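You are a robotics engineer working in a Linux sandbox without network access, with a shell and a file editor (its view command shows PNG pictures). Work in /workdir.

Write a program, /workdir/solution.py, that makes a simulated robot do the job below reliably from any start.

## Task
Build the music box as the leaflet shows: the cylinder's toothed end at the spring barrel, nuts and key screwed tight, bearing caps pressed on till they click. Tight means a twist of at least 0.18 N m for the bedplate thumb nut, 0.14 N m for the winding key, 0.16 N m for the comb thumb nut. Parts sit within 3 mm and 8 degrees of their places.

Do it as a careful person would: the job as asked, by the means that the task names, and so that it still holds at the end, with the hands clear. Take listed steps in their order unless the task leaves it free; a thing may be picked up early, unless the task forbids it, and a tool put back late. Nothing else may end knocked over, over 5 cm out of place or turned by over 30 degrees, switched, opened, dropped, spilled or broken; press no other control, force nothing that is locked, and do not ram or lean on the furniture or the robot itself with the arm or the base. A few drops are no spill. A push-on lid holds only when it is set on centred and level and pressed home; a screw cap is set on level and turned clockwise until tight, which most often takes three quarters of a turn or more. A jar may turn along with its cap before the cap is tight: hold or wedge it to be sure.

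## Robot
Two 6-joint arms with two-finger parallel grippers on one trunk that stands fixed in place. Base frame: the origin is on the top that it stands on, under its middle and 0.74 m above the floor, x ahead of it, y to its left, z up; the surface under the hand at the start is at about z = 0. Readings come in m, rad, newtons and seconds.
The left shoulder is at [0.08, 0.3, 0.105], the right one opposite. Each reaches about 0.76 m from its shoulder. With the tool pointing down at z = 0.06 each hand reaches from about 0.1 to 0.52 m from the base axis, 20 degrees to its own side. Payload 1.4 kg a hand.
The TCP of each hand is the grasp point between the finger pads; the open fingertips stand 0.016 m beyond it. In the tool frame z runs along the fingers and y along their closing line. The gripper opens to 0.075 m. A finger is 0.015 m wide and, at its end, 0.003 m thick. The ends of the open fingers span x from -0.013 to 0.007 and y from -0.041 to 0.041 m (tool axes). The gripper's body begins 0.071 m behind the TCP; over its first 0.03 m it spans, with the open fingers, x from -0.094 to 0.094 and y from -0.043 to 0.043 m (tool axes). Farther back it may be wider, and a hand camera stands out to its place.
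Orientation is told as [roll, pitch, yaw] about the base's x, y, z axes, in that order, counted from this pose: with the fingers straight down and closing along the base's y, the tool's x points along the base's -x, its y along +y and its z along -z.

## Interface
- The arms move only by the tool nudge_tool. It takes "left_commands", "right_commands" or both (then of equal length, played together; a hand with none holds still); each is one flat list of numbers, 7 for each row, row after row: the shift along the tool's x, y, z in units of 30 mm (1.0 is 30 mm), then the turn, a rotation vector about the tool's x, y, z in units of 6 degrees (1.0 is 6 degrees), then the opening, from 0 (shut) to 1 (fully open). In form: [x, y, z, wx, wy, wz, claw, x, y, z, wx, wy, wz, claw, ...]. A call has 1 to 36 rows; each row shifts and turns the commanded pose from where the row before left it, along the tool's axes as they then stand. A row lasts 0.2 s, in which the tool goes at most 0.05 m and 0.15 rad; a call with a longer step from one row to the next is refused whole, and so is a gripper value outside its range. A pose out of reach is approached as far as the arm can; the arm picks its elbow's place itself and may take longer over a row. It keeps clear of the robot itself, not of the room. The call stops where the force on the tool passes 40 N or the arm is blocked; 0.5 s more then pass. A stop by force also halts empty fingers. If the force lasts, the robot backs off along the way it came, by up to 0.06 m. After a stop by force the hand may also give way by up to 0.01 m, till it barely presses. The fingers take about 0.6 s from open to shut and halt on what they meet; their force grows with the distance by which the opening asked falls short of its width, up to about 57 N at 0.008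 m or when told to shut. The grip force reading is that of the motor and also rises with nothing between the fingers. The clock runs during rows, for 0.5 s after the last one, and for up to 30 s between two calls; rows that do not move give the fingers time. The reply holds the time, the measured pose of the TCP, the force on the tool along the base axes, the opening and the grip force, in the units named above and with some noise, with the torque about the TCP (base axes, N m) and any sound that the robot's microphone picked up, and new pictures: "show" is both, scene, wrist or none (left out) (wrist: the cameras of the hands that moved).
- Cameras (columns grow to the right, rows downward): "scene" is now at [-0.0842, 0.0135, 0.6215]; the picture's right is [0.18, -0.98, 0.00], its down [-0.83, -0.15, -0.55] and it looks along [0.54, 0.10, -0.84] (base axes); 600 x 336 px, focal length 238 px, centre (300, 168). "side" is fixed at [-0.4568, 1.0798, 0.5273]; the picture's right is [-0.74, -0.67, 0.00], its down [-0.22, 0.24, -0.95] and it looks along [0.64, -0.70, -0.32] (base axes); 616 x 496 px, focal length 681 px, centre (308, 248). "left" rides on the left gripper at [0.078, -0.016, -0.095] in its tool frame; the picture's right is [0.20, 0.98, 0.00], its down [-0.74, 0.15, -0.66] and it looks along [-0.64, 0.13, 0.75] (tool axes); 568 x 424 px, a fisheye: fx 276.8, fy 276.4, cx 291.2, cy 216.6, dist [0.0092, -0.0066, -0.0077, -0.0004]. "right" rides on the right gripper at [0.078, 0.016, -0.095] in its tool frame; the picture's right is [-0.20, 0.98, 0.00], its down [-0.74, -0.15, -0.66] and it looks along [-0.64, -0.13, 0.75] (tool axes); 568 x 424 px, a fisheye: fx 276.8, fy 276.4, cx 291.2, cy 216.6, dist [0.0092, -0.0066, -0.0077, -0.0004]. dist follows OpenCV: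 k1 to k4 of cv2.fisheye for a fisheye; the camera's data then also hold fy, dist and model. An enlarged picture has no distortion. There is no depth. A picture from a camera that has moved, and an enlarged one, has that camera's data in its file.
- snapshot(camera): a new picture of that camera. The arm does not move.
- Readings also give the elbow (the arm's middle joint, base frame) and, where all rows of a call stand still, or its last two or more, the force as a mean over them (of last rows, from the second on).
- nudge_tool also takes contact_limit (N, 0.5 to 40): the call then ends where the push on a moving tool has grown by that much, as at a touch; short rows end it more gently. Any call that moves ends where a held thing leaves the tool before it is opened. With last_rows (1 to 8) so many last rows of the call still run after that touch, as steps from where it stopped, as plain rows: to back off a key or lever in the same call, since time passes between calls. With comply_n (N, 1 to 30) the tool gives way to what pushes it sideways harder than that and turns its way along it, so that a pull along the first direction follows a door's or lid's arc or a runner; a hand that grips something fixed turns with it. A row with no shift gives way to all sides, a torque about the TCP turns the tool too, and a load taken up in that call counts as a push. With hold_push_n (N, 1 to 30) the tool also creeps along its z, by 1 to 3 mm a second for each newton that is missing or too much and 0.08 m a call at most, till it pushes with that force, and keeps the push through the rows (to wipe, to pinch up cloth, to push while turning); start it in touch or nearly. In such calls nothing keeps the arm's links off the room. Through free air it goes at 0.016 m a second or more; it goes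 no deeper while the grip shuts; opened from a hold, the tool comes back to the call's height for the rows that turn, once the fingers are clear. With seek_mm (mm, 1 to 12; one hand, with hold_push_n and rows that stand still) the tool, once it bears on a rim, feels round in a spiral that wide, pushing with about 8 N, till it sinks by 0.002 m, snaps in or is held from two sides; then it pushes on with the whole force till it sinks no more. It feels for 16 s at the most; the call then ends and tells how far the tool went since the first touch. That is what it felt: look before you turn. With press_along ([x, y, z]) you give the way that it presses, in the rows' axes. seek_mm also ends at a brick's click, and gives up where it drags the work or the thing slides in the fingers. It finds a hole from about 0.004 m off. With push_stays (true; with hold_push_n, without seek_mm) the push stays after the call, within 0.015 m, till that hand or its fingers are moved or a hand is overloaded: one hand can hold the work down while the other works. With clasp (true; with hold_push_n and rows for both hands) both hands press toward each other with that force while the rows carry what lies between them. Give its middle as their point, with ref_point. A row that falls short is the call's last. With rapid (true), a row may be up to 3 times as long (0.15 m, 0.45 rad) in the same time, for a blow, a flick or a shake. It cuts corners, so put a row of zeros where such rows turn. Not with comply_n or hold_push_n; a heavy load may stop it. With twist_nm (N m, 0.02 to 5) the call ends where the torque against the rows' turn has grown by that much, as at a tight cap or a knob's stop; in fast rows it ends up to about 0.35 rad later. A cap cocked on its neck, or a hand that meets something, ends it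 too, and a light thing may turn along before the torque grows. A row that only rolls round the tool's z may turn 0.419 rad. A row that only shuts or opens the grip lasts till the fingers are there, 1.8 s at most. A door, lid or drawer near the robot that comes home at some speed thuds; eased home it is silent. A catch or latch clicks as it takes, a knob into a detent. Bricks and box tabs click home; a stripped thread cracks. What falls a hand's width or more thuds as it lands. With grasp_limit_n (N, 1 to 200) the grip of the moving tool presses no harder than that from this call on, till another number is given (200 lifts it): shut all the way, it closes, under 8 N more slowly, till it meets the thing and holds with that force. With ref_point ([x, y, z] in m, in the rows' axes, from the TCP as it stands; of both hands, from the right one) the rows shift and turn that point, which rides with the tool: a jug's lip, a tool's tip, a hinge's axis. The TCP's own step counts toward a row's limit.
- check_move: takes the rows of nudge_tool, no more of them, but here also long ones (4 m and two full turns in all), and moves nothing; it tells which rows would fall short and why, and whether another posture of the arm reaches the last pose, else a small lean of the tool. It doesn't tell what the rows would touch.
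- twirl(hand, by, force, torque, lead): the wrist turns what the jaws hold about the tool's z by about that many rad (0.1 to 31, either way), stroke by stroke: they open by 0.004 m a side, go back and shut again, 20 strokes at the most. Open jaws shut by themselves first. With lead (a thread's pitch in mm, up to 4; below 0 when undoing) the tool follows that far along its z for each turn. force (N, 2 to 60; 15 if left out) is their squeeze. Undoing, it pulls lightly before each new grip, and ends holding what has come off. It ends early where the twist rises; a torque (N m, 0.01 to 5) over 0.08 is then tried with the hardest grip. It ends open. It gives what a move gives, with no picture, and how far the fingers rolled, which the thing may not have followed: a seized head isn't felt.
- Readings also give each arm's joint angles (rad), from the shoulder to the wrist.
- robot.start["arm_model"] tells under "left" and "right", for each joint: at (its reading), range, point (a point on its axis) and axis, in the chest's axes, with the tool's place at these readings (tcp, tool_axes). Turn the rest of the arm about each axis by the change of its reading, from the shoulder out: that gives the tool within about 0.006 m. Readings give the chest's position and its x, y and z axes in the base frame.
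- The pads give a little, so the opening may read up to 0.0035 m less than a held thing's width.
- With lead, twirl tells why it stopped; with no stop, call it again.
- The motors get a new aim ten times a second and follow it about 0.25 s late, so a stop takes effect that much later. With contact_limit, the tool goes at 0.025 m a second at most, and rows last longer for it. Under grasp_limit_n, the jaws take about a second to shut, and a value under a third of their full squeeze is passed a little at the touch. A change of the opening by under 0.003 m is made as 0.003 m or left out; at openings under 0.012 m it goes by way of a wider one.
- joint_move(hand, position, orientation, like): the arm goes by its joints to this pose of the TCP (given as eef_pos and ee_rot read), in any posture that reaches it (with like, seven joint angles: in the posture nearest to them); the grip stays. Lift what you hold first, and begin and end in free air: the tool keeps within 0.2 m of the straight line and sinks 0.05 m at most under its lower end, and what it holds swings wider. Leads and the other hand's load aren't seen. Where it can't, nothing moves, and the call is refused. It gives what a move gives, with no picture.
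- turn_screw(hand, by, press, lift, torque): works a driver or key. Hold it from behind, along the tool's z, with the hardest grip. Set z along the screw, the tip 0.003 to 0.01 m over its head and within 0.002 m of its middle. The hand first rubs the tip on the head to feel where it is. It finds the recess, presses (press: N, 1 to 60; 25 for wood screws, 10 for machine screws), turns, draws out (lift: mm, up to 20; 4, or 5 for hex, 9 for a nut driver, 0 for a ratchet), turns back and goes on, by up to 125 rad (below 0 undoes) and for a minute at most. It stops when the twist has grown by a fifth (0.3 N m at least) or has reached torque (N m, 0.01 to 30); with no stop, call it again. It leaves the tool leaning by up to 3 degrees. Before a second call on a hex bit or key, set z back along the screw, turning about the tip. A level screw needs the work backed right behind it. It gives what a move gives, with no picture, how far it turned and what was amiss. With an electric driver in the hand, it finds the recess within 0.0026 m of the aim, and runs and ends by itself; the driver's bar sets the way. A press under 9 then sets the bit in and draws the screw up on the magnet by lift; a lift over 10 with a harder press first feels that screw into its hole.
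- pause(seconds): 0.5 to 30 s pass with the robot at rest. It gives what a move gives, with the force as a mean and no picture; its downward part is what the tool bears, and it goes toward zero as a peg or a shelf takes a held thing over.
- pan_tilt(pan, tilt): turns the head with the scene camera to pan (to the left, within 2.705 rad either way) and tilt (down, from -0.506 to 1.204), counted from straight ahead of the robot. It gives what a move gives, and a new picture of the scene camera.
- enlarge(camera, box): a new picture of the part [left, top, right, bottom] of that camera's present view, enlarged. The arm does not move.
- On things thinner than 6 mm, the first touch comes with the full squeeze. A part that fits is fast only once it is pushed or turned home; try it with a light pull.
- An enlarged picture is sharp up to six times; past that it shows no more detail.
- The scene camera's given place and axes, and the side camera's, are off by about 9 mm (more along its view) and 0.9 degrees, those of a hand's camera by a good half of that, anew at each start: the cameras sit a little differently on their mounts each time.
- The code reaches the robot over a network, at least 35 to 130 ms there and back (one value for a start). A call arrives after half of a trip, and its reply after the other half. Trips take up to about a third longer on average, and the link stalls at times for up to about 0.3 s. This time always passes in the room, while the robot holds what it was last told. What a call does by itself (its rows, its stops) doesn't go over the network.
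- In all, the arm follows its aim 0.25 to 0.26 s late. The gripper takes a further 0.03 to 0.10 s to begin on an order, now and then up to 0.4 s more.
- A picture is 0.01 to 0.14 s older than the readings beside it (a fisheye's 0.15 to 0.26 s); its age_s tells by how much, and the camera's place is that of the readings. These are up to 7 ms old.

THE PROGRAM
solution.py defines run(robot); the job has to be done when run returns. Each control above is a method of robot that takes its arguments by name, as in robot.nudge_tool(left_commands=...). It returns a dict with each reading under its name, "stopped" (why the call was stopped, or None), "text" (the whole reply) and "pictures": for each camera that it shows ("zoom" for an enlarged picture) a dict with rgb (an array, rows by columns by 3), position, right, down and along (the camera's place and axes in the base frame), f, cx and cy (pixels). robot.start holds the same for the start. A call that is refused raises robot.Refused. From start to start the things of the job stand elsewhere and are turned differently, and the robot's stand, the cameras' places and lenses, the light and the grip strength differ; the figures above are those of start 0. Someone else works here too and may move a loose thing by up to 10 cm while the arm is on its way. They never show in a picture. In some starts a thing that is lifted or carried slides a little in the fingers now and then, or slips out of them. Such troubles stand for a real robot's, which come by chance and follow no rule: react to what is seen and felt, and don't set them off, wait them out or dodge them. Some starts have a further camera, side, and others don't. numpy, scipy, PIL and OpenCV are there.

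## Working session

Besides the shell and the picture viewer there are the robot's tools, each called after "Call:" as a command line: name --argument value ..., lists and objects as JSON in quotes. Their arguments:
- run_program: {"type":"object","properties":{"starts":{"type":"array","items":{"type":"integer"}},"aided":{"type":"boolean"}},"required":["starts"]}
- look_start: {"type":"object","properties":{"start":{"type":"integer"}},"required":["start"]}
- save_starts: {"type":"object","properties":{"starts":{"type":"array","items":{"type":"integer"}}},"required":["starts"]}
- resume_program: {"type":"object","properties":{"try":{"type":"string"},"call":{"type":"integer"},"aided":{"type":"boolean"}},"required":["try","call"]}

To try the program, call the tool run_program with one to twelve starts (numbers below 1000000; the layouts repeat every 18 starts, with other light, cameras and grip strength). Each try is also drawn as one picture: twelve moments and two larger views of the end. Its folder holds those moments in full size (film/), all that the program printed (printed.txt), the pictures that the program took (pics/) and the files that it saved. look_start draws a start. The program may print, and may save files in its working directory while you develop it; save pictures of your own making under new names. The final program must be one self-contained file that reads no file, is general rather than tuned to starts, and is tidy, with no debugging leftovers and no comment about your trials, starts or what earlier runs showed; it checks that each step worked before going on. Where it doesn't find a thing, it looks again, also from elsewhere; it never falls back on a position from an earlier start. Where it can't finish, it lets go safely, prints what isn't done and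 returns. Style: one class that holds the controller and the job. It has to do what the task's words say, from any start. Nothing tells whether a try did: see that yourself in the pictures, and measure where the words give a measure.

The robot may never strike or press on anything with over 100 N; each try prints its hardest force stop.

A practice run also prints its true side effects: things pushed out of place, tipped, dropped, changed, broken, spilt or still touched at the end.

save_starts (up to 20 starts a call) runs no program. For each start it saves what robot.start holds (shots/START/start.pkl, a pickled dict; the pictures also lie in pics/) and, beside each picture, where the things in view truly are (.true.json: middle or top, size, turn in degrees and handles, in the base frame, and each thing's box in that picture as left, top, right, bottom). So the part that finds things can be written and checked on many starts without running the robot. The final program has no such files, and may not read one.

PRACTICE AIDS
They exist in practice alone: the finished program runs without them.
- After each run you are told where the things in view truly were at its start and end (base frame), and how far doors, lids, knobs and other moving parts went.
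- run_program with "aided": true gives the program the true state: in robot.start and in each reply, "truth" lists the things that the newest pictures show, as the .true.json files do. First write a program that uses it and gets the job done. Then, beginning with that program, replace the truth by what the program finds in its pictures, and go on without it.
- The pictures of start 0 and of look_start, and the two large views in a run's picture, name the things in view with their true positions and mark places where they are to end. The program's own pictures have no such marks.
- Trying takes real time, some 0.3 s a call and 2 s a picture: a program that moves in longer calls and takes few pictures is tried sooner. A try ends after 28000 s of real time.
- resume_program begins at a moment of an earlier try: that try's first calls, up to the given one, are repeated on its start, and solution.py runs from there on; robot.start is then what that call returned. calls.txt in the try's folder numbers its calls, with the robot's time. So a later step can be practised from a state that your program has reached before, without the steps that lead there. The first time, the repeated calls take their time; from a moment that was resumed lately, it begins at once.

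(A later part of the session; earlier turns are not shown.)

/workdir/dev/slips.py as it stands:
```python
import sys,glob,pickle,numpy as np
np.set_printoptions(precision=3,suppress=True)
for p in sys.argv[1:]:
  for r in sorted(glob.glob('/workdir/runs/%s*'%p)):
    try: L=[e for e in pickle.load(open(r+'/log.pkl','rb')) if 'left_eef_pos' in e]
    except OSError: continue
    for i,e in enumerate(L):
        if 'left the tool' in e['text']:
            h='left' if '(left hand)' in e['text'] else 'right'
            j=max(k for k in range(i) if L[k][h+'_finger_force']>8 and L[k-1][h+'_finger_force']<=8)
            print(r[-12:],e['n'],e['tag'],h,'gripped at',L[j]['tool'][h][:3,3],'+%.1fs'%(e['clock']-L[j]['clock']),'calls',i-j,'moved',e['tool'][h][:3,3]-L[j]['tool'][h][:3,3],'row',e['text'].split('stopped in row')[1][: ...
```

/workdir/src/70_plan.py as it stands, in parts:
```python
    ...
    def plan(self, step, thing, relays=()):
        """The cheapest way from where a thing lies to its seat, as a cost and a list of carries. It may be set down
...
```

Call:
run_program --starts '[216,217,219,220,221,222,224,226,228,230]'

```text
start 216: the program ran to its end; ended at 1987 s after 1398 calls; force stops 0; side effects: none; picture: runs/042_start216/film.png
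truly, at the start (base frame, m): bedplate middle [0.457, 0.401, 0.026], turned -86.0 degrees; spring barrel middle [0.342, 0.457, 0.012], turned 11.0 degrees; pinned cylinder middle [0.459, -0.19, 0.018], turned -93.0 degrees; steel comb middle [0.356, -0.125, 0.006], turned 7.0 degrees; governor middle [0.434, -0.375, 0.024], turned -89.0 degrees; governor fan middle [0.361, -0.313, 0.007], turned 63.0 degrees; large bell middle [0.594, -0.176, 0.013], turned 179.0 degrees; middle bell middle [0.17, 0.104, 0.013], turned -142.0 degrees; small bell middle [0.293, -0.356, 0.013], turned -140.0 degrees; bedplate thumb nut middle [0.327, 0.279, 0.009], turned 177.0 degrees; bedplate thumb nut middle [0.256, 0.279, 0.009], turned -54.0 degrees; winding key middle [0.229, 0.213, 0.007], turned -20.0 degrees; bearing cap middle [0.244, 0.418, 0.008], turned -125.0 degrees; bearing cap middle [0.123, 0.358, 0.008], turned 119.0 degrees; comb thumb nut middle [0.262, -0.179, 0.009], turned -93.0 degrees; comb thumb nut middle [0.355, -0.227, 0.009], turned -150.0 degrees
truly, at the end (base frame, m): bedplate middle [0.375, 0.081, 0.055], turned -90.0 degrees; spring barrel middle [0.401, 0.182, 0.046], turned -21.0 degrees; pinned cylinder middle [0.388, 0.081, 0.058], turned -90.0 degrees; steel comb middle [0.349, 0.081, 0.063], turned -89.0 degrees; governor middle [0.402, -0.02, 0.058], turned 0.0 degrees; governor fan middle [0.402, -0.02, 0.071], turned 0.0 degrees; large bell middle [0.462, 0.142, 0.088], turned -160.0 degrees; middle bell middle [0.462, 0.08, 0.088], turned 175.0 degrees; small bell middle [0.461, 0.024, 0.088], turned -64.0 degrees; bedplate thumb nut middle [0.338, -0.02, 0.043], turned -43.0 degrees; bedplate thumb nut middle [0.338, 0.18, 0.043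], turned 146.0 degrees; winding key middle [0.401, 0.183, 0.073], turned -174.0 degrees; bearing cap middle [0.387, 0.147, 0.076], turned -90.0 degrees; bearing cap middle [0.388, 0.015, 0.076], turned 91.0 degrees; comb thumb nut middle [0.338, 0.118, 0.078], turned -47.0 degrees; comb thumb nut middle [0.338, 0.044, 0.078], turned -139.0 degrees
The music box is built.

start 217: the program ran to its end; ended at 1277 s after 896 calls; force stops 0; side effects: none; picture: runs/042_start217/film.png
truly, at the start (base frame, m): bedplate middle [0.47, 0.185, 0.026], turned -90.0 degrees; spring barrel middle [0.357, 0.214, 0.012], turned -37.0 degrees; pinned cylinder middle [0.602, -0.415, 0.018], turned 150.0 degrees; steel comb middle [0.379, -0.365, 0.006], turned -16.0 degrees; governor middle [0.4, -0.509, 0.024], turned 58.0 degrees; governor fan middle [0.399, -0.435, 0.007], turned -154.0 degrees; large bell middle [0.237, 0.03, 0.013], turned -16.0 degrees; middle bell middle [0.244, -0.421, 0.013], turned 1.0 degrees; small bell middle [0.255, -0.164, 0.013], turned -24.0 degrees; bedplate thumb nut middle [0.306, 0.08, 0.009], turned 108.0 degrees; bedplate thumb nut middle [0.269, 0.126, 0.009], turned 83.0 degrees; winding key middle [0.078, -0.01, 0.007], turned 98.0 degrees; bearing cap middle [0.2, 0.145, 0.008], turned 24.0 degrees; bearing cap middle [0.372, 0.316, 0.008], turned 85.0 degrees; comb thumb nut middle [0.455, -0.431, 0.009], turned 52.0 degrees; comb thumb nut middle [0.536, -0.512, 0.009], turned 25.0 degrees
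truly, at the end (base frame, m): bedplate middle [0.374, -0.119, 0.055], turned -90.0 degrees; spring barrel middle [0.357, 0.214, 0.012], turned -37.0 degrees; pinned cylinder middle [0.387, -0.118, 0.058], turned -90.0 degrees; steel comb middle [0.347, -0.12, 0.063], turned -90.0 degrees; governor middle [0.399, -0.312, 0.011], turned -92.0 degrees; governor fan middle [0.399, -0.435, 0.007], turned -154.0 degrees; large bell middle [0.237, 0.03, 0.013], turned -16.0 degrees; middle bell middle [0.244, -0.421, 0.013], turned 1.0 degrees; small bell middle [0.255, -0.164, 0.013], turned -24.0 degrees; bedplate thumb nut middle [0.338, -0.02, 0.043], turned 79.0 degrees; bedplate thumb nut middle [0.338, -0.22, 0.043], turned -142.0 degrees; winding key middle [0.078, -0.01, 0.007], turned 98.0 degrees; bearing cap middle [0.387, -0.053, 0.076], turned -90.0 degrees; bearing cap middle [0.387, -0.185, 0.076], turned -90.0 degrees; comb thumb nut middle [0.337, -0.082, 0.078], turned 68.0 degrees; comb thumb nut middle [0.337, -0.156, 0.078], turned 117.0 degrees
Stopped: the governor was not found
Not done: governor, barrel, fan, key, large bell, middle bell, small bell

start 219: the program ran to its end; ended at 887 s after 769 calls; force stops 0; side effects: none; picture: runs/042_start219/film.png
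truly, at the start (base frame, m): bedplate middle [0.478, 0.664, 0.026], turned 85.0 degrees; spring barrel middle [0.34, 0.728, 0.012], turned 69.0 degrees; pinned cylinder middle [0.491, -0.028, 0.018], turned -92.0 degrees; steel comb middle [0.418, 0.039, 0.006], turned 101.0 degrees; governor middle [0.354, 0.057, 0.024], turned -127.0 degrees; governor fan middle [0.394, -0.17, 0.007], turned -153.0 degrees; large bell middle [0.172, 0.257, 0.013], turned 174.0 degrees; middle bell middle [0.661, -0.065, 0.013], turned 33.0 degrees; small bell middle [0.226, 0.035, 0.013], turned -111.0 degrees; bedplate thumb nut middle [0.309, 0.554, 0.009], turned 13.0 degrees; bedplate thumb nut middle [0.292, 0.492, 0.009], turned 7.0 degrees; winding key middle [0.229, 0.52, 0.007], turned -142.0 degrees; bearing cap middle [0.196, 0.446, 0.008], turned -113.0 degrees; bearing cap middle [0.252, 0.632, 0.008], turned -126.0 degrees; comb thumb nut middle [0.297, -0.048, 0.009], turned -22.0 degrees; comb thumb nut middle [0.495, -0.156, 0.009], turned 173.0 degrees
truly, at the end (base frame, m): bedplate middle [0.374, 0.28, 0.055], turned -90.0 degrees; spring barrel middle [0.34, 0.728, 0.012], turned 69.0 degrees; pinned cylinder middle [0.388, 0.281, 0.058], turned -90.0 degrees; steel comb middle [0.347, 0.28, 0.063], turned -90.0 degrees; governor middle [0.354, 0.057, 0.024], turned -127.0 degrees; governor fan middle [0.394, -0.17, 0.007], turned -153.0 degrees; large bell middle [0.172, 0.257, 0.013], turned 174.0 degrees; middle bell middle [0.661, -0.065, 0.013], turned 33.0 degrees; small bell middle [0.226, 0.035, 0.013], turned -111.0 degrees; bedplate thumb nut middle [0.337, 0.18, 0.043], turned 90.0 degrees; bedplate thumb nut middle [0.337, 0.38, 0.043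], turned 158.0 degrees; winding key middle [0.229, 0.52, 0.007], turned -142.0 degrees; bearing cap middle [0.387, 0.346, 0.076], turned 90.0 degrees; bearing cap middle [0.387, 0.214, 0.076], turned -88.0 degrees; comb thumb nut middle [0.297, 0.084, 0.009], turned 107.0 degrees; comb thumb nut middle [0.495, -0.156, 0.009], turned 173.0 degrees
Stopped: the comb nut would not go home
Not done: comb nut, comb nut, governor, barrel, fan, key, large bell, middle bell, small bell

start 220: the program ran to its end; ended at 1617 s after 1049 calls; force stops 0; side effects: none; picture: runs/042_start220/film.png
truly, at the start (base frame, m): bedplate middle [0.467, 0.581, 0.026], turned -93.0 degrees; spring barrel middle [0.34, 0.71, 0.012], turned 172.0 degrees; pinned cylinder middle [0.627, 0.029, 0.018], turned 6.0 degrees; steel comb middle [0.532, -0.145, 0.006], turned 158.0 degrees; governor middle [0.319, -0.239, 0.024], turned 167.0 degrees; governor fan middle [0.202, -0.037, 0.007], turned 0.0 degrees; large bell middle [0.333, -0.073, 0.013], turned -72.0 degrees; middle bell middle [0.208, 0.141, 0.013], turned -28.0 degrees; small bell middle [0.25, -0.08, 0.013], turned 10.0 degrees; bedplate thumb nut middle [0.321, 0.531, 0.009], turned -115.0 degrees; bedplate thumb nut middle [0.261, 0.541, 0.009], turned 6.0 degrees; winding key middle [0.174, 0.393, 0.007], turned 48.0 degrees; bearing cap middle [0.253, 0.591, 0.008], turned -111.0 degrees; bearing cap middle [0.233, 0.649, 0.008], turned -39.0 degrees; comb thumb nut middle [0.374, 0.066, 0.009], turned -120.0 degrees; comb thumb nut middle [0.446, -0.224, 0.009], turned 46.0 degrees
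truly, at the end (base frame, m): bedplate middle [0.375, 0.281, 0.055], turned -90.0 degrees; spring barrel middle [0.402, 0.382, 0.046], turned 105.0 degrees; pinned cylinder middle [0.388, 0.28, 0.058], turned -90.0 degrees; steel comb middle [0.348, 0.28, 0.063], turned -90.0 degrees; governor middle [0.401, 0.179, 0.058], turned -90.0 degrees; governor fan middle [0.401, 0.179, 0.071], turned 91.0 degrees; large bell middle [0.462, 0.342, 0.088], turned -17.0 degrees; middle bell middle [0.462, 0.28, 0.088], turned -77.0 degrees; small bell middle [0.462, 0.224, 0.088], turned 42.0 degrees; bedplate thumb nut middle [0.338, 0.38, 0.043], turned 43.0 degrees; bedplate thumb nut middle [0.338, 0.18, 0.043], turned -85.0 degrees; winding key middle [0.402, 0.382, 0.073], turned 61.0 degrees; bearing cap middle [0.388, 0.215, 0.076], turned -92.0 degrees; bearing cap middle [0.388, 0.347, 0.076], turned -90.0 degrees; comb thumb nut middle [0.338, 0.318, 0.078], turned 107.0 degrees; comb thumb nut middle [0.338, 0.244, 0.078], turned 56.0 degrees
The music box is built.

start 221: the program ran to its end; ended at 1052 s after 740 calls; force stops 0; side effects: none; picture: runs/042_start221/film.png
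truly, at the start (base frame, m): bedplate middle [0.456, 0.663, 0.026], turned -85.0 degrees; spring barrel middle [0.31, 0.808, 0.012], turned -128.0 degrees; pinned cylinder middle [0.5, 0.035, 0.018], turned -146.0 degrees; steel comb middle [0.551, -0.145, 0.006], turned 139.0 degrees; governor middle [0.382, 0.086, 0.024], turned 85.0 degrees; governor fan middle [0.357, -0.183, 0.007], turned -60.0 degrees; large bell middle [0.22, 0.057, 0.013], turned 143.0 degrees; middle bell middle [0.291, -0.033, 0.013], turned -125.0 degrees; small bell middle [0.193, 0.142, 0.013], turned 93.0 degrees; bedplate thumb nut middle [0.349, 0.563, 0.009], turned 118.0 degrees; bedplate thumb nut middle [0.336, 0.514, 0.009], turned 174.0 degrees; winding key middle [0.23, 0.535, 0.007], turned 124.0 degrees; bearing cap middle [0.1, 0.527, 0.008], turned 93.0 degrees; bearing cap middle [0.227, 0.708, 0.008], turned -100.0 degrees; comb thumb nut middle [0.307, 0.057, 0.009], turned 30.0 degrees; comb thumb nut middle [0.441, -0.053, 0.009], turned 64.0 degrees
truly, at the end (base frame, m): bedplate middle [0.375, 0.329, 0.055], turned -90.0 degrees; spring barrel middle [0.31, 0.808, 0.012], turned -128.0 degrees; pinned cylinder middle [0.364, -0.076, 0.018], turned -121.0 degrees; steel comb middle [0.551, -0.145, 0.006], turned 139.0 degrees; governor middle [0.382, 0.086, 0.024], turned 85.0 degrees; governor fan middle [0.357, -0.183, 0.007], turned -60.0 degrees; large bell middle [0.22, 0.057, 0.013], turned 143.0 degrees; middle bell middle [0.291, -0.033, 0.013], turned -125.0 degrees; small bell middle [0.193, 0.142, 0.013], turned 93.0 degrees; bedplate thumb nut middle [0.338, 0.23, 0.043], turned 39.0 degrees; bedplate thumb nut middle [0.338, 0.43, 0.043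], turned 134.0 degrees; winding key middle [0.23, 0.535, 0.007], turned 124.0 degrees; bearing cap middle [0.1, 0.527, 0.008], turned 93.0 degrees; bearing cap middle [0.227, 0.708, 0.008], turned -100.0 degrees; comb thumb nut middle [0.307, 0.057, 0.009], turned 30.0 degrees; comb thumb nut middle [0.441, -0.053, 0.009], turned 64.0 degrees
Stopped: the cylinder would not go home
Not done: cylinder, cap, cap, comb, comb nut, comb nut, governor, barrel, fan, key, large bell, middle bell, small bell

start 222: the program ran to its end; ended at 1687 s after 1044 calls; force stops 0; side effects: none; picture: runs/042_start222/film.png
truly, at the start (base frame, m): bedplate middle [0.47, 0.535, 0.026], turned -90.0 degrees; spring barrel middle [0.317, 0.634, 0.012], turned -50.0 degrees; pinned cylinder middle [0.608, -0.061, 0.018], turned -69.0 degrees; steel comb middle [0.424, -0.004, 0.006], turned -18.0 degrees; governor middle [0.316, -0.022, 0.024], turned 91.0 degrees; governor fan middle [0.192, -0.092, 0.007], turned 59.0 degrees; large bell middle [0.219, 0.241, 0.013], turned -134.0 degrees; middle bell middle [0.173, 0.004, 0.013], turned -90.0 degrees; small bell middle [0.303, -0.07, 0.013], turned 169.0 degrees; bedplate thumb nut middle [0.253, 0.321, 0.009], turned -105.0 degrees; bedplate thumb nut middle [0.368, 0.497, 0.009], turned -71.0 degrees; winding key middle [0.231, 0.393, 0.007], turned -141.0 degrees; bearing cap middle [0.195, 0.53, 0.008], turned -150.0 degrees; bearing cap middle [0.269, 0.704, 0.008], turned -111.0 degrees; comb thumb nut middle [0.392, -0.127, 0.009], turned 7.0 degrees; comb thumb nut middle [0.506, -0.164, 0.009], turned -114.0 degrees
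truly, at the end (base frame, m): bedplate middle [0.375, 0.23, 0.055], turned -90.0 degrees; spring barrel middle [0.402, 0.33, 0.046], turned 107.0 degrees; pinned cylinder middle [0.388, 0.229, 0.058], turned -90.0 degrees; steel comb middle [0.348, 0.23, 0.063], turned -90.0 degrees; governor middle [0.402, 0.129, 0.058], turned 0.0 degrees; governor fan middle [0.403, 0.129, 0.071], turned 45.0 degrees; large bell middle [0.461, 0.293, 0.088], turned -157.0 degrees; middle bell middle [0.461, 0.23, 0.088], turned -37.0 degrees; small bell middle [0.462, 0.174, 0.088], turned -160.0 degrees; bedplate thumb nut middle [0.337, 0.33, 0.043], turned -82.0 degrees; bedplate thumb nut middle [0.338, 0.13, 0.043], turned -137.0 degrees; winding key middle [0.402, 0.331, 0.073], turned 102.0 degrees; bearing cap middle [0.388, 0.296, 0.076], turned 90.0 degrees; bearing cap middle [0.388, 0.164, 0.076], turned 89.0 degrees; comb thumb nut middle [0.338, 0.267, 0.078], turned 28.0 degrees; comb thumb nut middle [0.338, 0.193, 0.078], turned -28.0 degrees
The music box is built.

start 224: the program ran to its end; ended at 378 s after 305 calls; force stops 0; side effects: none; picture: runs/042_start224/film.png
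truly, at the start (base frame, m): bedplate middle [0.383, 0.711, 0.026], turned 93.0 degrees; spring barrel middle [0.181, 0.799, 0.012], turned -66.0 degrees; pinned cylinder middle [0.377, 0.07, 0.018], turned -80.0 degrees; steel comb middle [0.537, -0.026, 0.006], turned -51.0 degrees; governor middle [0.147, 0.265, 0.024], turned -101.0 degrees; governor fan middle [0.238, -0.134, 0.007], turned -123.0 degrees; large bell middle [0.294, -0.033, 0.013], turned 14.0 degrees; middle bell middle [0.233, 0.123, 0.013], turned 78.0 degrees; small bell middle [0.296, 0.036, 0.013], turned -18.0 degrees; bedplate thumb nut middle [0.33, 0.519, 0.009], turned -120.0 degrees; bedplate thumb nut middle [0.283, 0.63, 0.009], turned 68.0 degrees; winding key middle [-0.007, 0.459, 0.007], turned 8.0 degrees; bearing cap middle [0.117, 0.495, 0.008], turned 137.0 degrees; bearing cap middle [0.24, 0.759, 0.008], turned 17.0 degrees; comb thumb nut middle [0.444, -0.004, 0.009], turned 73.0 degrees; comb thumb nut middle [0.245, -0.184, 0.009], turned 73.0 degrees
truly, at the end (base frame, m): bedplate middle [0.399, 0.741, 0.026], turned 95.0 degrees; spring barrel middle [0.181, 0.799, 0.012], turned -66.0 degrees; pinned cylinder middle [0.377, 0.07, 0.018], turned -80.0 degrees; steel comb middle [0.537, -0.026, 0.006], turned -51.0 degrees; governor middle [0.147, 0.265, 0.024], turned -101.0 degrees; governor fan middle [0.238, -0.134, 0.007], turned -123.0 degrees; large bell middle [0.294, -0.033, 0.013], turned 14.0 degrees; middle bell middle [0.233, 0.123, 0.013], turned 78.0 degrees; small bell middle [0.296, 0.036, 0.013], turned -18.0 degrees; bedplate thumb nut middle [0.33, 0.519, 0.009], turned -120.0 degrees; bedplate thumb nut middle [0.283, 0.63, 0.009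], turned 68.0 degrees; winding key middle [-0.007, 0.459, 0.007], turned 8.0 degrees; bearing cap middle [0.117, 0.495, 0.008], turned 137.0 degrees; bearing cap middle [0.24, 0.759, 0.008], turned 17.0 degrees; comb thumb nut middle [0.444, -0.004, 0.009], turned 73.0 degrees; comb thumb nut middle [0.245, -0.184, 0.009], turned 73.0 degrees
Stopped: no hand can bring the bedplate to its place
Not done: bedplate, bedplate nut, bedplate nut, cylinder, cap, cap, comb, comb nut, comb nut, governor, barrel, fan, key, large bell, middle bell, small bell

start 226: the program ran to its end; ended at 680 s after 438 calls; force stops 0; side effects: none; picture: runs/042_start226/film.png
truly, at the start (base frame, m): bedplate middle [0.42, 0.235, 0.026], turned -90.0 degrees; spring barrel middle [0.237, 0.283, 0.012], turned -107.0 degrees; pinned cylinder middle [0.387, -0.27, 0.018], turned 11.0 degrees; steel comb middle [0.567, -0.518, 0.006], turned -130.0 degrees; governor middle [0.254, -0.254, 0.024], turned 174.0 degrees; governor fan middle [0.316, -0.346, 0.007], turned 149.0 degrees; large bell middle [0.111, -0.148, 0.013], turned -29.0 degrees; middle bell middle [0.355, -0.453, 0.013], turned 106.0 degrees; small bell middle [0.183, -0.319, 0.013], turned 101.0 degrees; bedplate thumb nut middle [0.314, 0.153, 0.009], turned -11.0 degrees; bedplate thumb nut middle [0.313, 0.245, 0.009], turned -92.0 degrees; winding key middle [0.167, 0.089, 0.007], turned 45.0 degrees; bearing cap middle [0.267, 0.148, 0.008], turned 20.0 degrees; bearing cap middle [0.153, 0.21, 0.008], turned 117.0 degrees; comb thumb nut middle [0.464, -0.38, 0.009], turned 18.0 degrees; comb thumb nut middle [0.13, -0.436, 0.009], turned -96.0 degrees
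truly, at the end (base frame, m): bedplate middle [0.326, -0.069, 0.055], turned -90.0 degrees; spring barrel middle [0.237, 0.283, 0.012], turned -107.0 degrees; pinned cylinder middle [0.34, -0.07, 0.058], turned -90.0 degrees; steel comb middle [0.567, -0.518, 0.006], turned -130.0 degrees; governor middle [0.254, -0.254, 0.024], turned 174.0 degrees; governor fan middle [0.316, -0.346, 0.007], turned 149.0 degrees; large bell middle [0.111, -0.148, 0.013], turned -29.0 degrees; middle bell middle [0.355, -0.453, 0.013], turned 106.0 degrees; small bell middle [0.183, -0.319, 0.013], turned 101.0 degrees; bedplate thumb nut middle [0.289, 0.03, 0.043], turned -47.0 degrees; bedplate thumb nut middle [0.288, -0.17, 0.043], turned -166.0 degrees; winding key middle [0.167, 0.089, 0.007], turned 45.0 degrees; bearing cap middle [0.339, -0.003, 0.076], turned -89.0 degrees; bearing cap middle [0.339, -0.135, 0.076], turned 92.0 degrees; comb thumb nut middle [0.464, -0.38, 0.009], turned 18.0 degrees; comb thumb nut middle [0.13, -0.436, 0.009], turned -96.0 degrees
Stopped: no hand can bring the comb to its place
Not done: comb, comb nut, comb nut, governor, barrel, fan, key, large bell, middle bell, small bell

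start 228: the program ran to its end; ended at 1531 s after 996 calls; force stops 0; side effects: none; picture: runs/042_start228/film.png
truly, at the start (base frame, m): bedplate middle [0.47, 0.585, 0.026], turned -90.0 degrees; spring barrel middle [0.306, 0.667, 0.012], turned -122.0 degrees; pinned cylinder middle [0.474, 0.009, 0.018], turned -97.0 degrees; steel comb middle [0.218, 0.134, 0.006], turned 92.0 degrees; governor middle [0.501, -0.152, 0.024], turned 85.0 degrees; governor fan middle [0.286, 0.01, 0.007], turned 177.0 degrees; large bell middle [0.392, 0.068, 0.013], turned -88.0 degrees; middle bell middle [0.167, -0.061, 0.013], turned -71.0 degrees; small bell middle [0.297, -0.055, 0.013], turned -171.0 degrees; bedplate thumb nut middle [0.366, 0.488, 0.009], turned 178.0 degrees; bedplate thumb nut middle [0.348, 0.543, 0.009], turned 144.0 degrees; winding key middle [0.193, 0.442, 0.007], turned -39.0 degrees; bearing cap middle [0.294, 0.538, 0.008], turned 37.0 degrees; bearing cap middle [0.205, 0.596, 0.008], turned -52.0 degrees; comb thumb nut middle [0.357, -0.155, 0.009], turned -10.0 degrees; comb thumb nut middle [0.394, -0.248, 0.009], turned -168.0 degrees
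truly, at the end (base frame, m): bedplate middle [0.374, 0.281, 0.055], turned -90.0 degrees; spring barrel middle [0.402, 0.381, 0.046], turned -176.0 degrees; pinned cylinder middle [0.388, 0.282, 0.058], turned -90.0 degrees; steel comb middle [0.348, 0.282, 0.063], turned -90.0 degrees; governor middle [0.4, 0.18, 0.058], turned 0.0 degrees; governor fan middle [0.4, 0.181, 0.071], turned 60.0 degrees; large bell middle [0.462, 0.342, 0.088], turned -49.0 degrees; middle bell middle [0.461, 0.28, 0.088], turned -3.0 degrees; small bell middle [0.461, 0.223, 0.088], turned -115.0 degrees; bedplate thumb nut middle [0.338, 0.38, 0.043], turned -12.0 degrees; bedplate thumb nut middle [0.337, 0.18, 0.043], turned 85.0 degrees; winding key middle [0.402, 0.382, 0.073], turned 78.0 degrees; bearing cap middle [0.388, 0.347, 0.076], turned -90.0 degrees; bearing cap middle [0.387, 0.215, 0.076], turned -92.0 degrees; comb thumb nut middle [0.338, 0.318, 0.078], turned 174.0 degrees; comb thumb nut middle [0.337, 0.244, 0.078], turned -122.0 degrees
The music box is built.

start 230: the program ran to its end; ended at 1543 s after 970 calls; force stops 0; side effects: none; picture: runs/042_start230/film.png
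truly, at the start (base frame, m): bedplate middle [0.57, 0.426, 0.026], turned -151.0 degrees; spring barrel middle [0.341, 0.424, 0.012], turned -116.0 degrees; pinned cylinder middle [0.484, -0.186, 0.018], turned 84.0 degrees; steel comb middle [0.175, -0.086, 0.006], turned -111.0 degrees; governor middle [0.264, -0.157, 0.024], turned -104.0 degrees; governor fan middle [0.456, -0.296, 0.007], turned -53.0 degrees; large bell middle [0.373, -0.423, 0.013], turned 84.0 degrees; middle bell middle [0.418, -0.237, 0.013], turned 97.0 degrees; small bell middle [0.51, -0.298, 0.013], turned 178.0 degrees; bedplate thumb nut middle [0.252, 0.246, 0.009], turned -4.0 degrees; bedplate thumb nut middle [0.487, 0.279, 0.009], turned -99.0 degrees; winding key middle [0.158, 0.288, 0.007], turned 160.0 degrees; bearing cap middle [0.231, 0.471, 0.008], turned 158.0 degrees; bearing cap middle [0.273, 0.487, 0.008], turned 177.0 degrees; comb thumb nut middle [0.545, -0.229, 0.009], turned -116.0 degrees; comb thumb nut middle [0.295, -0.279, 0.009], turned -50.0 degrees
truly, at the end (base frame, m): bedplate middle [0.374, 0.081, 0.055], turned -90.0 degrees; spring barrel middle [0.401, 0.182, 0.046], turned -146.0 degrees; pinned cylinder middle [0.387, 0.082, 0.058], turned -90.0 degrees; steel comb middle [0.348, 0.081, 0.063], turned -90.0 degrees; governor middle [0.401, -0.021, 0.058], turned 0.0 degrees; governor fan middle [0.401, -0.02, 0.071], turned -75.0 degrees; large bell middle [0.462, 0.142, 0.088], turned 155.0 degrees; middle bell middle [0.463, 0.08, 0.088], turned 123.0 degrees; small bell middle [0.462, 0.024, 0.088], turned -156.0 degrees; bedplate thumb nut middle [0.338, 0.18, 0.043], turned 26.0 degrees; bedplate thumb nut middle [0.338, -0.02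, 0.043], turned -8.0 degrees; winding key middle [0.401, 0.182, 0.073], turned 85.0 degrees; bearing cap middle [0.387, 0.015, 0.076], turned 90.0 degrees; bearing cap middle [0.387, 0.147, 0.076], turned 92.0 degrees; comb thumb nut middle [0.337, 0.044, 0.078], turned 130.0 degrees; comb thumb nut middle [0.337, 0.118, 0.078], turned -31.0 degrees
The music box is built.
```

```bash
cd /workdir
python3 -W ignore dev/brief.py 042 | cut -c1-260; python3 dev/slips.py 042
```

```text
042_start216 1987s 
    1 bedplate nut@198 166s: LEFT@209 FAIL:insert@211
    2 bedplate nut@300 323s: miss:bedplate_nut:0.57@304 FAIL:take@310 miss:bedplate_nut:0.49@314 FAIL:take@321 miss:bedplate_nut:0.56@325 FAIL:take@334 miss:bedplate_nut:0.46@338 FAIL:take@347 miss:bedplate_nut:0.62@351 FAIL:take@358 miss:bedplate_nut:0.57@368
    3 cylinder@496 166s: catch@543 miss:cylinder:0.32@546 catch@566 miss:cylinder:0.30@569 nolineup@578 FAIL:insert@578 relay@580
    5 cap@651 91s: relay@662 FAIL:set_down@664 FAIL:set_down@666
    6 comb@705 61s: catch@730
    7 comb nut@744 202s: 
    8 comb nut@852 200s: 
    10 barrel@983 50s: catch@1003
    12 key@1061 177s: relay@1073
    13 large bell@1166 41s: miss:bedplate:1.00@1182 miss:bedplate:1.00@1187 miss:bedplate:1.00@1194
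    14 middle bell@1194 180s: catch@1232 catch@1262 catch@1282 catch@1318 miss:base:0.36@1321 catch@1334
    15 small bell@1354 64s: miss:small_bell:0.05@1358 FAIL:take@1360
042_start217 1277s 
    4 cap@298 54s: miss:cap:0.91@300 FAIL:take@310
    5 cap@338 82s: reach@349 FAIL:insert@351 relay@353
    9 governor@610 244s: LEFT@621 FAIL:insert@623
042_start219 887s 
    0 bedplate@188 90s: FAIL:insert@201 relay@203
    6 comb@510 48s: miss:comb:0.28@524
    7 comb nut@540 174s: LEFT@552 FAIL:insert@554 miss:comb_nut:0.60@572 FAIL:take@582 miss:comb_nut:0.47@584 FAIL:take@590 miss:comb_nut:0.64@592 FAIL:take@599 miss:comb_nut:1.00@603 FAIL:take@610 miss:comb_nut:0.57@621 FAIL:take@631 ..41
042_start220 1617s 
    2 bedplate nut@237 168s: reach@327
    3 cylinder@329 82s: FAIL:insert@342 relay@344
    6 comb@436 82s: relay@452
    8 comb nut@593 221s: catch@640
    9 governor@721 77s: relay@735
    12 key@821 204s: relay@833 relay@854
    13 large bell@947 41s: miss:large_bell:0.00@949 FAIL:take@954
    14 middle bell@978 58s: LEFT@994 FAIL:insert@996
042_start221 1052s 
    1 bedplate nut@115 171s: miss:bedplate_nut:0.00@119 FAIL:take@123
    2 bedplate nut@204 405s: catch@226 catch@244 catch@262 catch@276 catch@313 catch@328 FAIL:insert@330 relay@332 miss:base:0.35@356 catch@369 catch@382 miss:bedplate:0.22@408 ..13
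    3 cylinder@465 364s: miss:cylinder:0.42@467 FAIL:take@475 miss:cylinder:0.29@482 FAIL:take@490 miss:cylinder:0.39@497 FAIL:take@505 miss:cylinder:0.30@512 FAIL:take@521 miss:cylinder:0.24@528 gone:comb@528 gone:comb_nut@528 FAIL:take@536 ..34
042_start222 1687s 
    3 cylinder@298 121s: relay@314
    8 comb nut@547 360s: catch@576 catch@595 catch@613 catch@640 catch@652 catch@667 FAIL:insert@669 relay@671
    12 key@857 174s: relay@869
042_start224 378s 
    0 bedplate@83 301s: FAIL:insert@96 relay@98 FAIL:set_down@100 FAIL:set_down@102 FAIL:set_down@104 FAIL:set_down@106 FAIL:insert@126 relay@128 FAIL:set_down@130 FAIL:set_down@132 FAIL:set_down@134 FAIL:set_down@136 ..42
042_start226 680s 
    0 bedplate@62 78s: catch@100 miss:bedplate:0.41@103
    1 bedplate nut@118 162s: reach@158 reach@166 reach@183 reach@202
042_start228 1531s 
    4 cap@346 64s: catch@376
    6 comb@427 84s: miss:comb:0.00@431 FAIL:take@436
    9 governor@676 75s: relay@690
    12 key@772 198s: relay@784 relay@806 miss:key:0.32@816 FAIL:take@819
042_start230 1543s 
    0 bedplate@45 86s: relay@60
    3 cylinder@275 73s: miss:cylinder:0.56@293
    4 cap@326 70s: catch@361
    12 key@734 176s: relay@750
    13 large bell@852 49s: miss:bedplate:1.00@869 miss:bedplate:1.00@876 miss:bedplate:1.00@886
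    14 middle bell@886 66s: catch@909
042_start216 209 bedplate nut left gripped at [0.329 0.281 0.022] +5.4s calls 2 moved [-0.003  0.     0.088] row  7  of 36 w 0.000 
042_start217 621 governor right gripped at [ 0.406 -0.501  0.027] +6.6s calls 2 moved [-0.002  0.287  0.045] row  16 of 19 w 0.000 
042_start219 552 comb nut left gripped at [ 0.299 -0.051  0.025] +4.9s calls 2 moved [-0.005  0.008  0.096] row  5  of 25 w 0.000 
042_start220 994 middle bell left gripped at [0.202 0.141 0.033] +5.7s calls 2 moved [ 0.004 -0.001  0.14 ] row  6  of 24 w 0.000 
```

```bash
cd /workdir && S=330 C=5 python3 dev/show.py 042_start219 572 584 603 621 && cp dev/m1.png /tmp/a.png && S=330 C=5 python3 dev/show.py 042_start216 304 325 368 && cp dev/m1.png /tmp/b.png && S=330 C=5 python3 dev/show.py 042_start221 467 482 512 && python3 - <<'E'
import cv2,numpy as np
a,b,c=[cv2.imread(f) for f in ('/tmp/a.png','/tmp/b.png','/workdir/dev/m1.png')]
cv2.imwrite('/workdir/dev/m1.png',np.vstack([np.hstack([a[:,:1320],b[:,:330]]),np.hstack([b[:,330:990],c[:,:990]])]))
E
awk -F'[][]' '$2>=300 && $2<=385' runs/042_start216/trace.txt | grep "plan\|FOUND\|took" | cut -c1-110;  awk -F'[][]' '$2>=465 && $2<=500' runs/042_start221/trace.txt | grep "plan\|FOUND\|took" | cut -c1-130; grep "FOUND.*cyl" runs/042_start221/trace.txt | head -1; grep -h SURVEY runs/042*/trace.txt | cut -c1-100
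```

```text
[300] plan bedplate nut#8 [39. 27.  1.] 0.0s left lean 10 -> [ 0.34 -0.02  0.03];
[310] FOUND left bedplate nut#8 0.49 [39.06 26.26]
[310] took False 0.0405 [2.2 0.9 1.8]
[310] plan bedplate nut#8 [39. 26.  1.] 0.1s left lean 10 -> [ 0.34 -0.02  0.03];
[321] FOUND left bedplate nut#8 0.42 [39.23 25.83]
[321] took False 0.0405 [ 1.1 -0.8  4. ]
[321] plan bedplate nut#8 [39. 26.  1.] 0.1s left lean 10 -> [ 0.34 -0.02  0.03];
[334] FOUND left bedplate nut#8 0.47 [39.35 26.47]
[334] took False 0.0405 [0.4 1.3 2.6]
[334] plan bedplate nut#8 [39. 26.  1.] 0.1s left lean 10 -> [ 0.34 -0.02  0.03];
[347] FOUND left bedplate nut#8 0.40 [39.42 25.88]
[347] took False 0.0405 [ 0.5 -0.6  2.3]
[347] plan bedplate nut#8 [39. 26.  1.] 0.1s left lean 10 -> [ 0.34 -0.02  0.03];
[358] FOUND left bedplate nut#8 0.48 [39.49 26.07]
[358] took False 0.0405 [-1.1  2.1  2.2]
[358] plan bedplate nut#8 [39. 26.  1.] 0.1s left lean 10 -> [ 0.34 -0.02  0.03];
[368] took True 0.0248 [-0.4  0.1 -3.3]
[465] plan cylinder#2 [50.  4.  2.] 0.0s left lean 11 -> [0.38 0.34 0.05];
[475] took False 0.0458 [ 4.3 -1.8  2.3]
[480] FOUND scene cylinder#2 0.56 [49.71  4.29]
[480] plan cylinder#2 [50.  4.  2.] 0.0s left lean 12 -> [0.38 0.34 0.05];
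[490] took False 0.0458 [0.9 0.3 2.5]
[495] FOUND scene cylinder#2 0.54 [49.7   4.28]
[495] plan cylinder#2 [50.  4.  2.] 0.0s left lean 12 -> [0.38 0.34 0.05];
[23] FOUND scene cylinder#2 0.59 [48.61  4.72]
[171] SURVEY lost [] base [396.26  81.53   6.05]
[46] SURVEY lost [] base [ 394.45 -112.4     6.05]
[188] SURVEY lost [] base [397.77 277.9    5.96]
[113] SURVEY lost [] base [393.12 283.08   6.07]
[83] SURVEY lost [] base [390.08 336.57   6.12]
[91] SURVEY lost [] base [394.16 229.72   6.01]
[83] SURVEY lost [] base [301.85 327.93   6.03]
[62] SURVEY lost [] base [341.66 -74.43   6.07]
[98] SURVEY lost [] base [397.14 277.82   6.02]
[45] SURVEY lost [] base [392.87  78.01   6.05]
```

View /workdir/dev/m1.png

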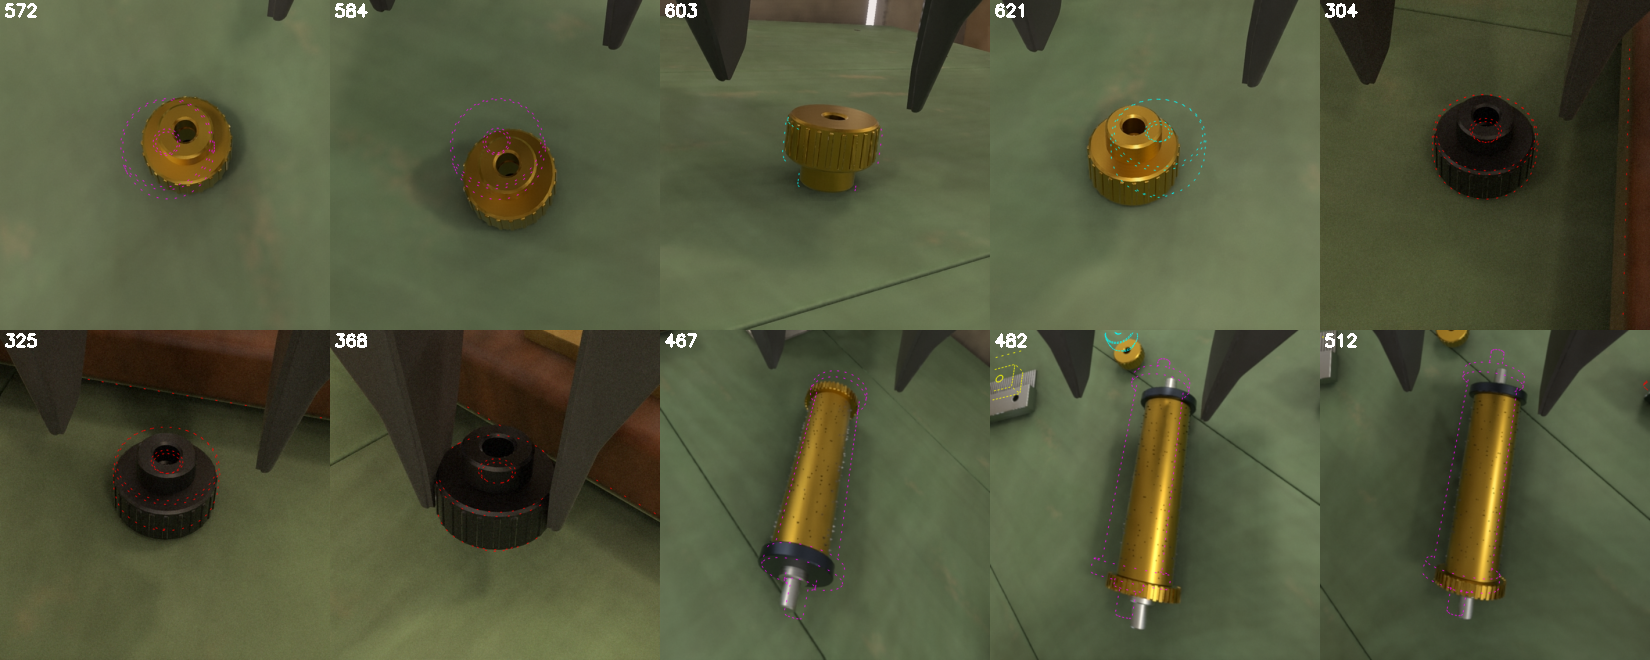

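```bash
cd /workdir
for a in "221 204 465" "222 547 720"; do set -- $a; echo $1; awk -F'[][]' -v a=$2 -v b=$3 '$2>=a && $2<=b' runs/042_start$1/trace.txt | grep "plan\|lower\|took\|MISS" | sed 's/\[ *[-0-9.]* *[-0-9.]* *[-0-9.]*\]$//' | cut -c1-112; done;  awk -F'[][]' '$2>=83 && $2<=135' runs/042_start224/trace.txt | grep -v "see . ba\|settle" | cut -c1-125 | head -18; tail -5 runs/042_start226/trace.txt | cut -c1-100
```

```text
221
[204] plan bedplate nut#11 [34. 57.  1.] 0.0s left lean 1 -> [0.33 0.24 0.03];
[214] took True 0.0249 
[226] lower False [ 0.6 -0.9 17.9 -6.2 -6.1 65. ] -> [-1.4  0.2 10.7  5.4 18.6 67.6] 
[244] lower False [ 1.6 -0.9 18.9  9.6 -4.9 96.7] -> [ -0.7  -0.   10.3  24.3  26.6 108.2] 
[262] lower False [ 0.7 -2.  18.1  0.5  3.4 43.8] -> [  0.1  -0.7   9.7  -5.7 -13.5   2.1] 
[276] lower False [  0.7   0.2  17.4   4.7 -10.1 -46.8] -> [ -1.1   0.9   9.4   1.7 -10.8  -0.6] 
[313] lower False [ 1.7 -2.5 19.  -9.1 13.7 23.1] -> [-0.1  0.7  9.2 -7.9 -9.4  6.9] 
[328] lower False [  0.2   2.3  18.4   3.4 -24.   21.7] -> [-2.1  3.8  9.   1.6 -7.2  1.3] 
[340] plan bedplate nut#11 [27. 14.  1.] 0.0s left lean 1 -> [0.33 0.24 0.03];
[350] took True 0.0249 
[356]   MISS left base#0 share 0.35 n 182
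[369] lower False [  1.   -0.2  17.8  -2.4  13.7 -33.5] -> [ -0.4   0.6  10.9   0.5  40.9 -31.3] 
[382] lower False [  0.9  -0.   19.1  -4.9 -15.5 -21.4] -> [ -0.7  -0.4  10.6  -5.5  18.5 -13.2] 
[392] lower True [  1.1   1.3  17.3   4.1 -12.6  -1.9] -> [  0.5   0.7   5.8   0.  -13.2   3.7] 
[408]   MISS left bedplate#1 share 0.22 n 178
[421]   MISS left bedplate#1 share 0.39 n 175
[465] plan cylinder#2 [50.  4.  2.] 0.0s left lean 11 -> [0.38 0.34 0.05];
222
[547] plan comb nut#13 [ 51. -16.   1.] 0.0s right lean 40 -> [0.34 0.2  0.07];
[562] took True 0.0216 
[576] lower False [  0.5   0.5  15.4   8.4  -8.9 -14.7] -> [  0.2   0.2   9.9   1.8  -2.7 -20.4] 
[595] lower False [ 0.2  0.2 14.7 -0.2  0.4  1.4] -> [-0.9  0.  10.  -6.6 10.4 -0.2] 
[613] lower False [ 0.9  1.8 14.7 14.7  2.4 -3.1] -> [ 0.8  1.7  9.5  8.2  8.9 -8. ] 
[640] lower False [ 0.1 -0.4 16.3 15.2 -3.8  3.8] -> [-0.3 -0.1  9.6  8.2  6.3 -3.9] 
[652] lower False [  0.9   2.4  15.4 -10.7  -3.8  35.1] -> [  1.6   3.5   9.7 -17.   -2.8  40.7] 
[667] lower False [ -1.   -2.1  16.3 -15.4  12.6  -3.9] -> [  0.   -0.3   9.7 -19.7  12.4  -0.9] 
[678] plan comb nut#13 [24. 14.  1.] 0.1s left lean 0 -> [0.34 0.2  0.07];
[689] took True 0.0213 
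[701] lower True [ 0.7 -0.6 17.1 16.2  2.   2.7] -> [ 0.  -0.5  4.2 -1.  -2.9 -7.3] 
[83]   see r fingers 0.92 n245 s2.1 [ 6.3  9.1  0.8 -6.4 -6.7 -3.8]
[83] SURVEY lost [] base [301.85 327.93   6.03]
[83] errors [ -9.  -1.  -6. -14.  -2. -30.] [ 2. -1. -0. -0. -1. -1.] [ -4.   0.   0. -10.  -5.   6.]
[83] errors [ 5.  2.  1.  6. 27. 53.] [6. 0. 0. 0. 1. 1.] [ -0.  -4. -10.  -0.   5.   5.]
[83] CHECKPOINT before 0 bedplate clock 76.5 real 177
[83] ADVANCE bedplate clock 76
[83] plan bedplate#1 [39. 71.  3.] 0.1s left lean 30 -> [0.28 0.33 0.03];
[87]   see l bedplate#1 0.90 n553 s1.8 [ 0.   2.2  2.9 11.8 -2.1 -1. ]
[89]   see l bedplate#1 0.88 n465 s1.9 [ 1.7 -0.9  0.7  4.  -3.2 -0.1]
[95]   see l bedplate#1 0.86 n304 s0.7 [ 0.2 -0.3  0.4  3.   0.4  4.5]
[95] took True 0.0217 [-7.  -6.7 -8.6]
[96] TRAVEL FAILED left [24.51 33.47  8.5 ]
[96] FAILED [('advance', 1851), ('insert', 1648)]
[96] ADVANCE bedplate clock 98
[98]   see l bedplate#1 0.86 n304 s0.2 [ 0.  -0.  -0.   0.2  0.2 -0.2]
[98] set down bedplate#1
[99] TRAVEL FAILED left [ 33.12 -13.63   4.06]
[100]   see l bedplate#1 0.85 n304 s0.1 [ 0.  -0.  -0.   0.1  0.1 -0. ]
[437] DONE 5 cap
[437] CHECKPOINT before 6 comb clock 672.7 real 830
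[437] ADVANCE comb clock 673
[437] plan comb#3 [ 56. -52.   1.] 1.4s
[438] CHECKPOINT end clock 679.7 real 835
```

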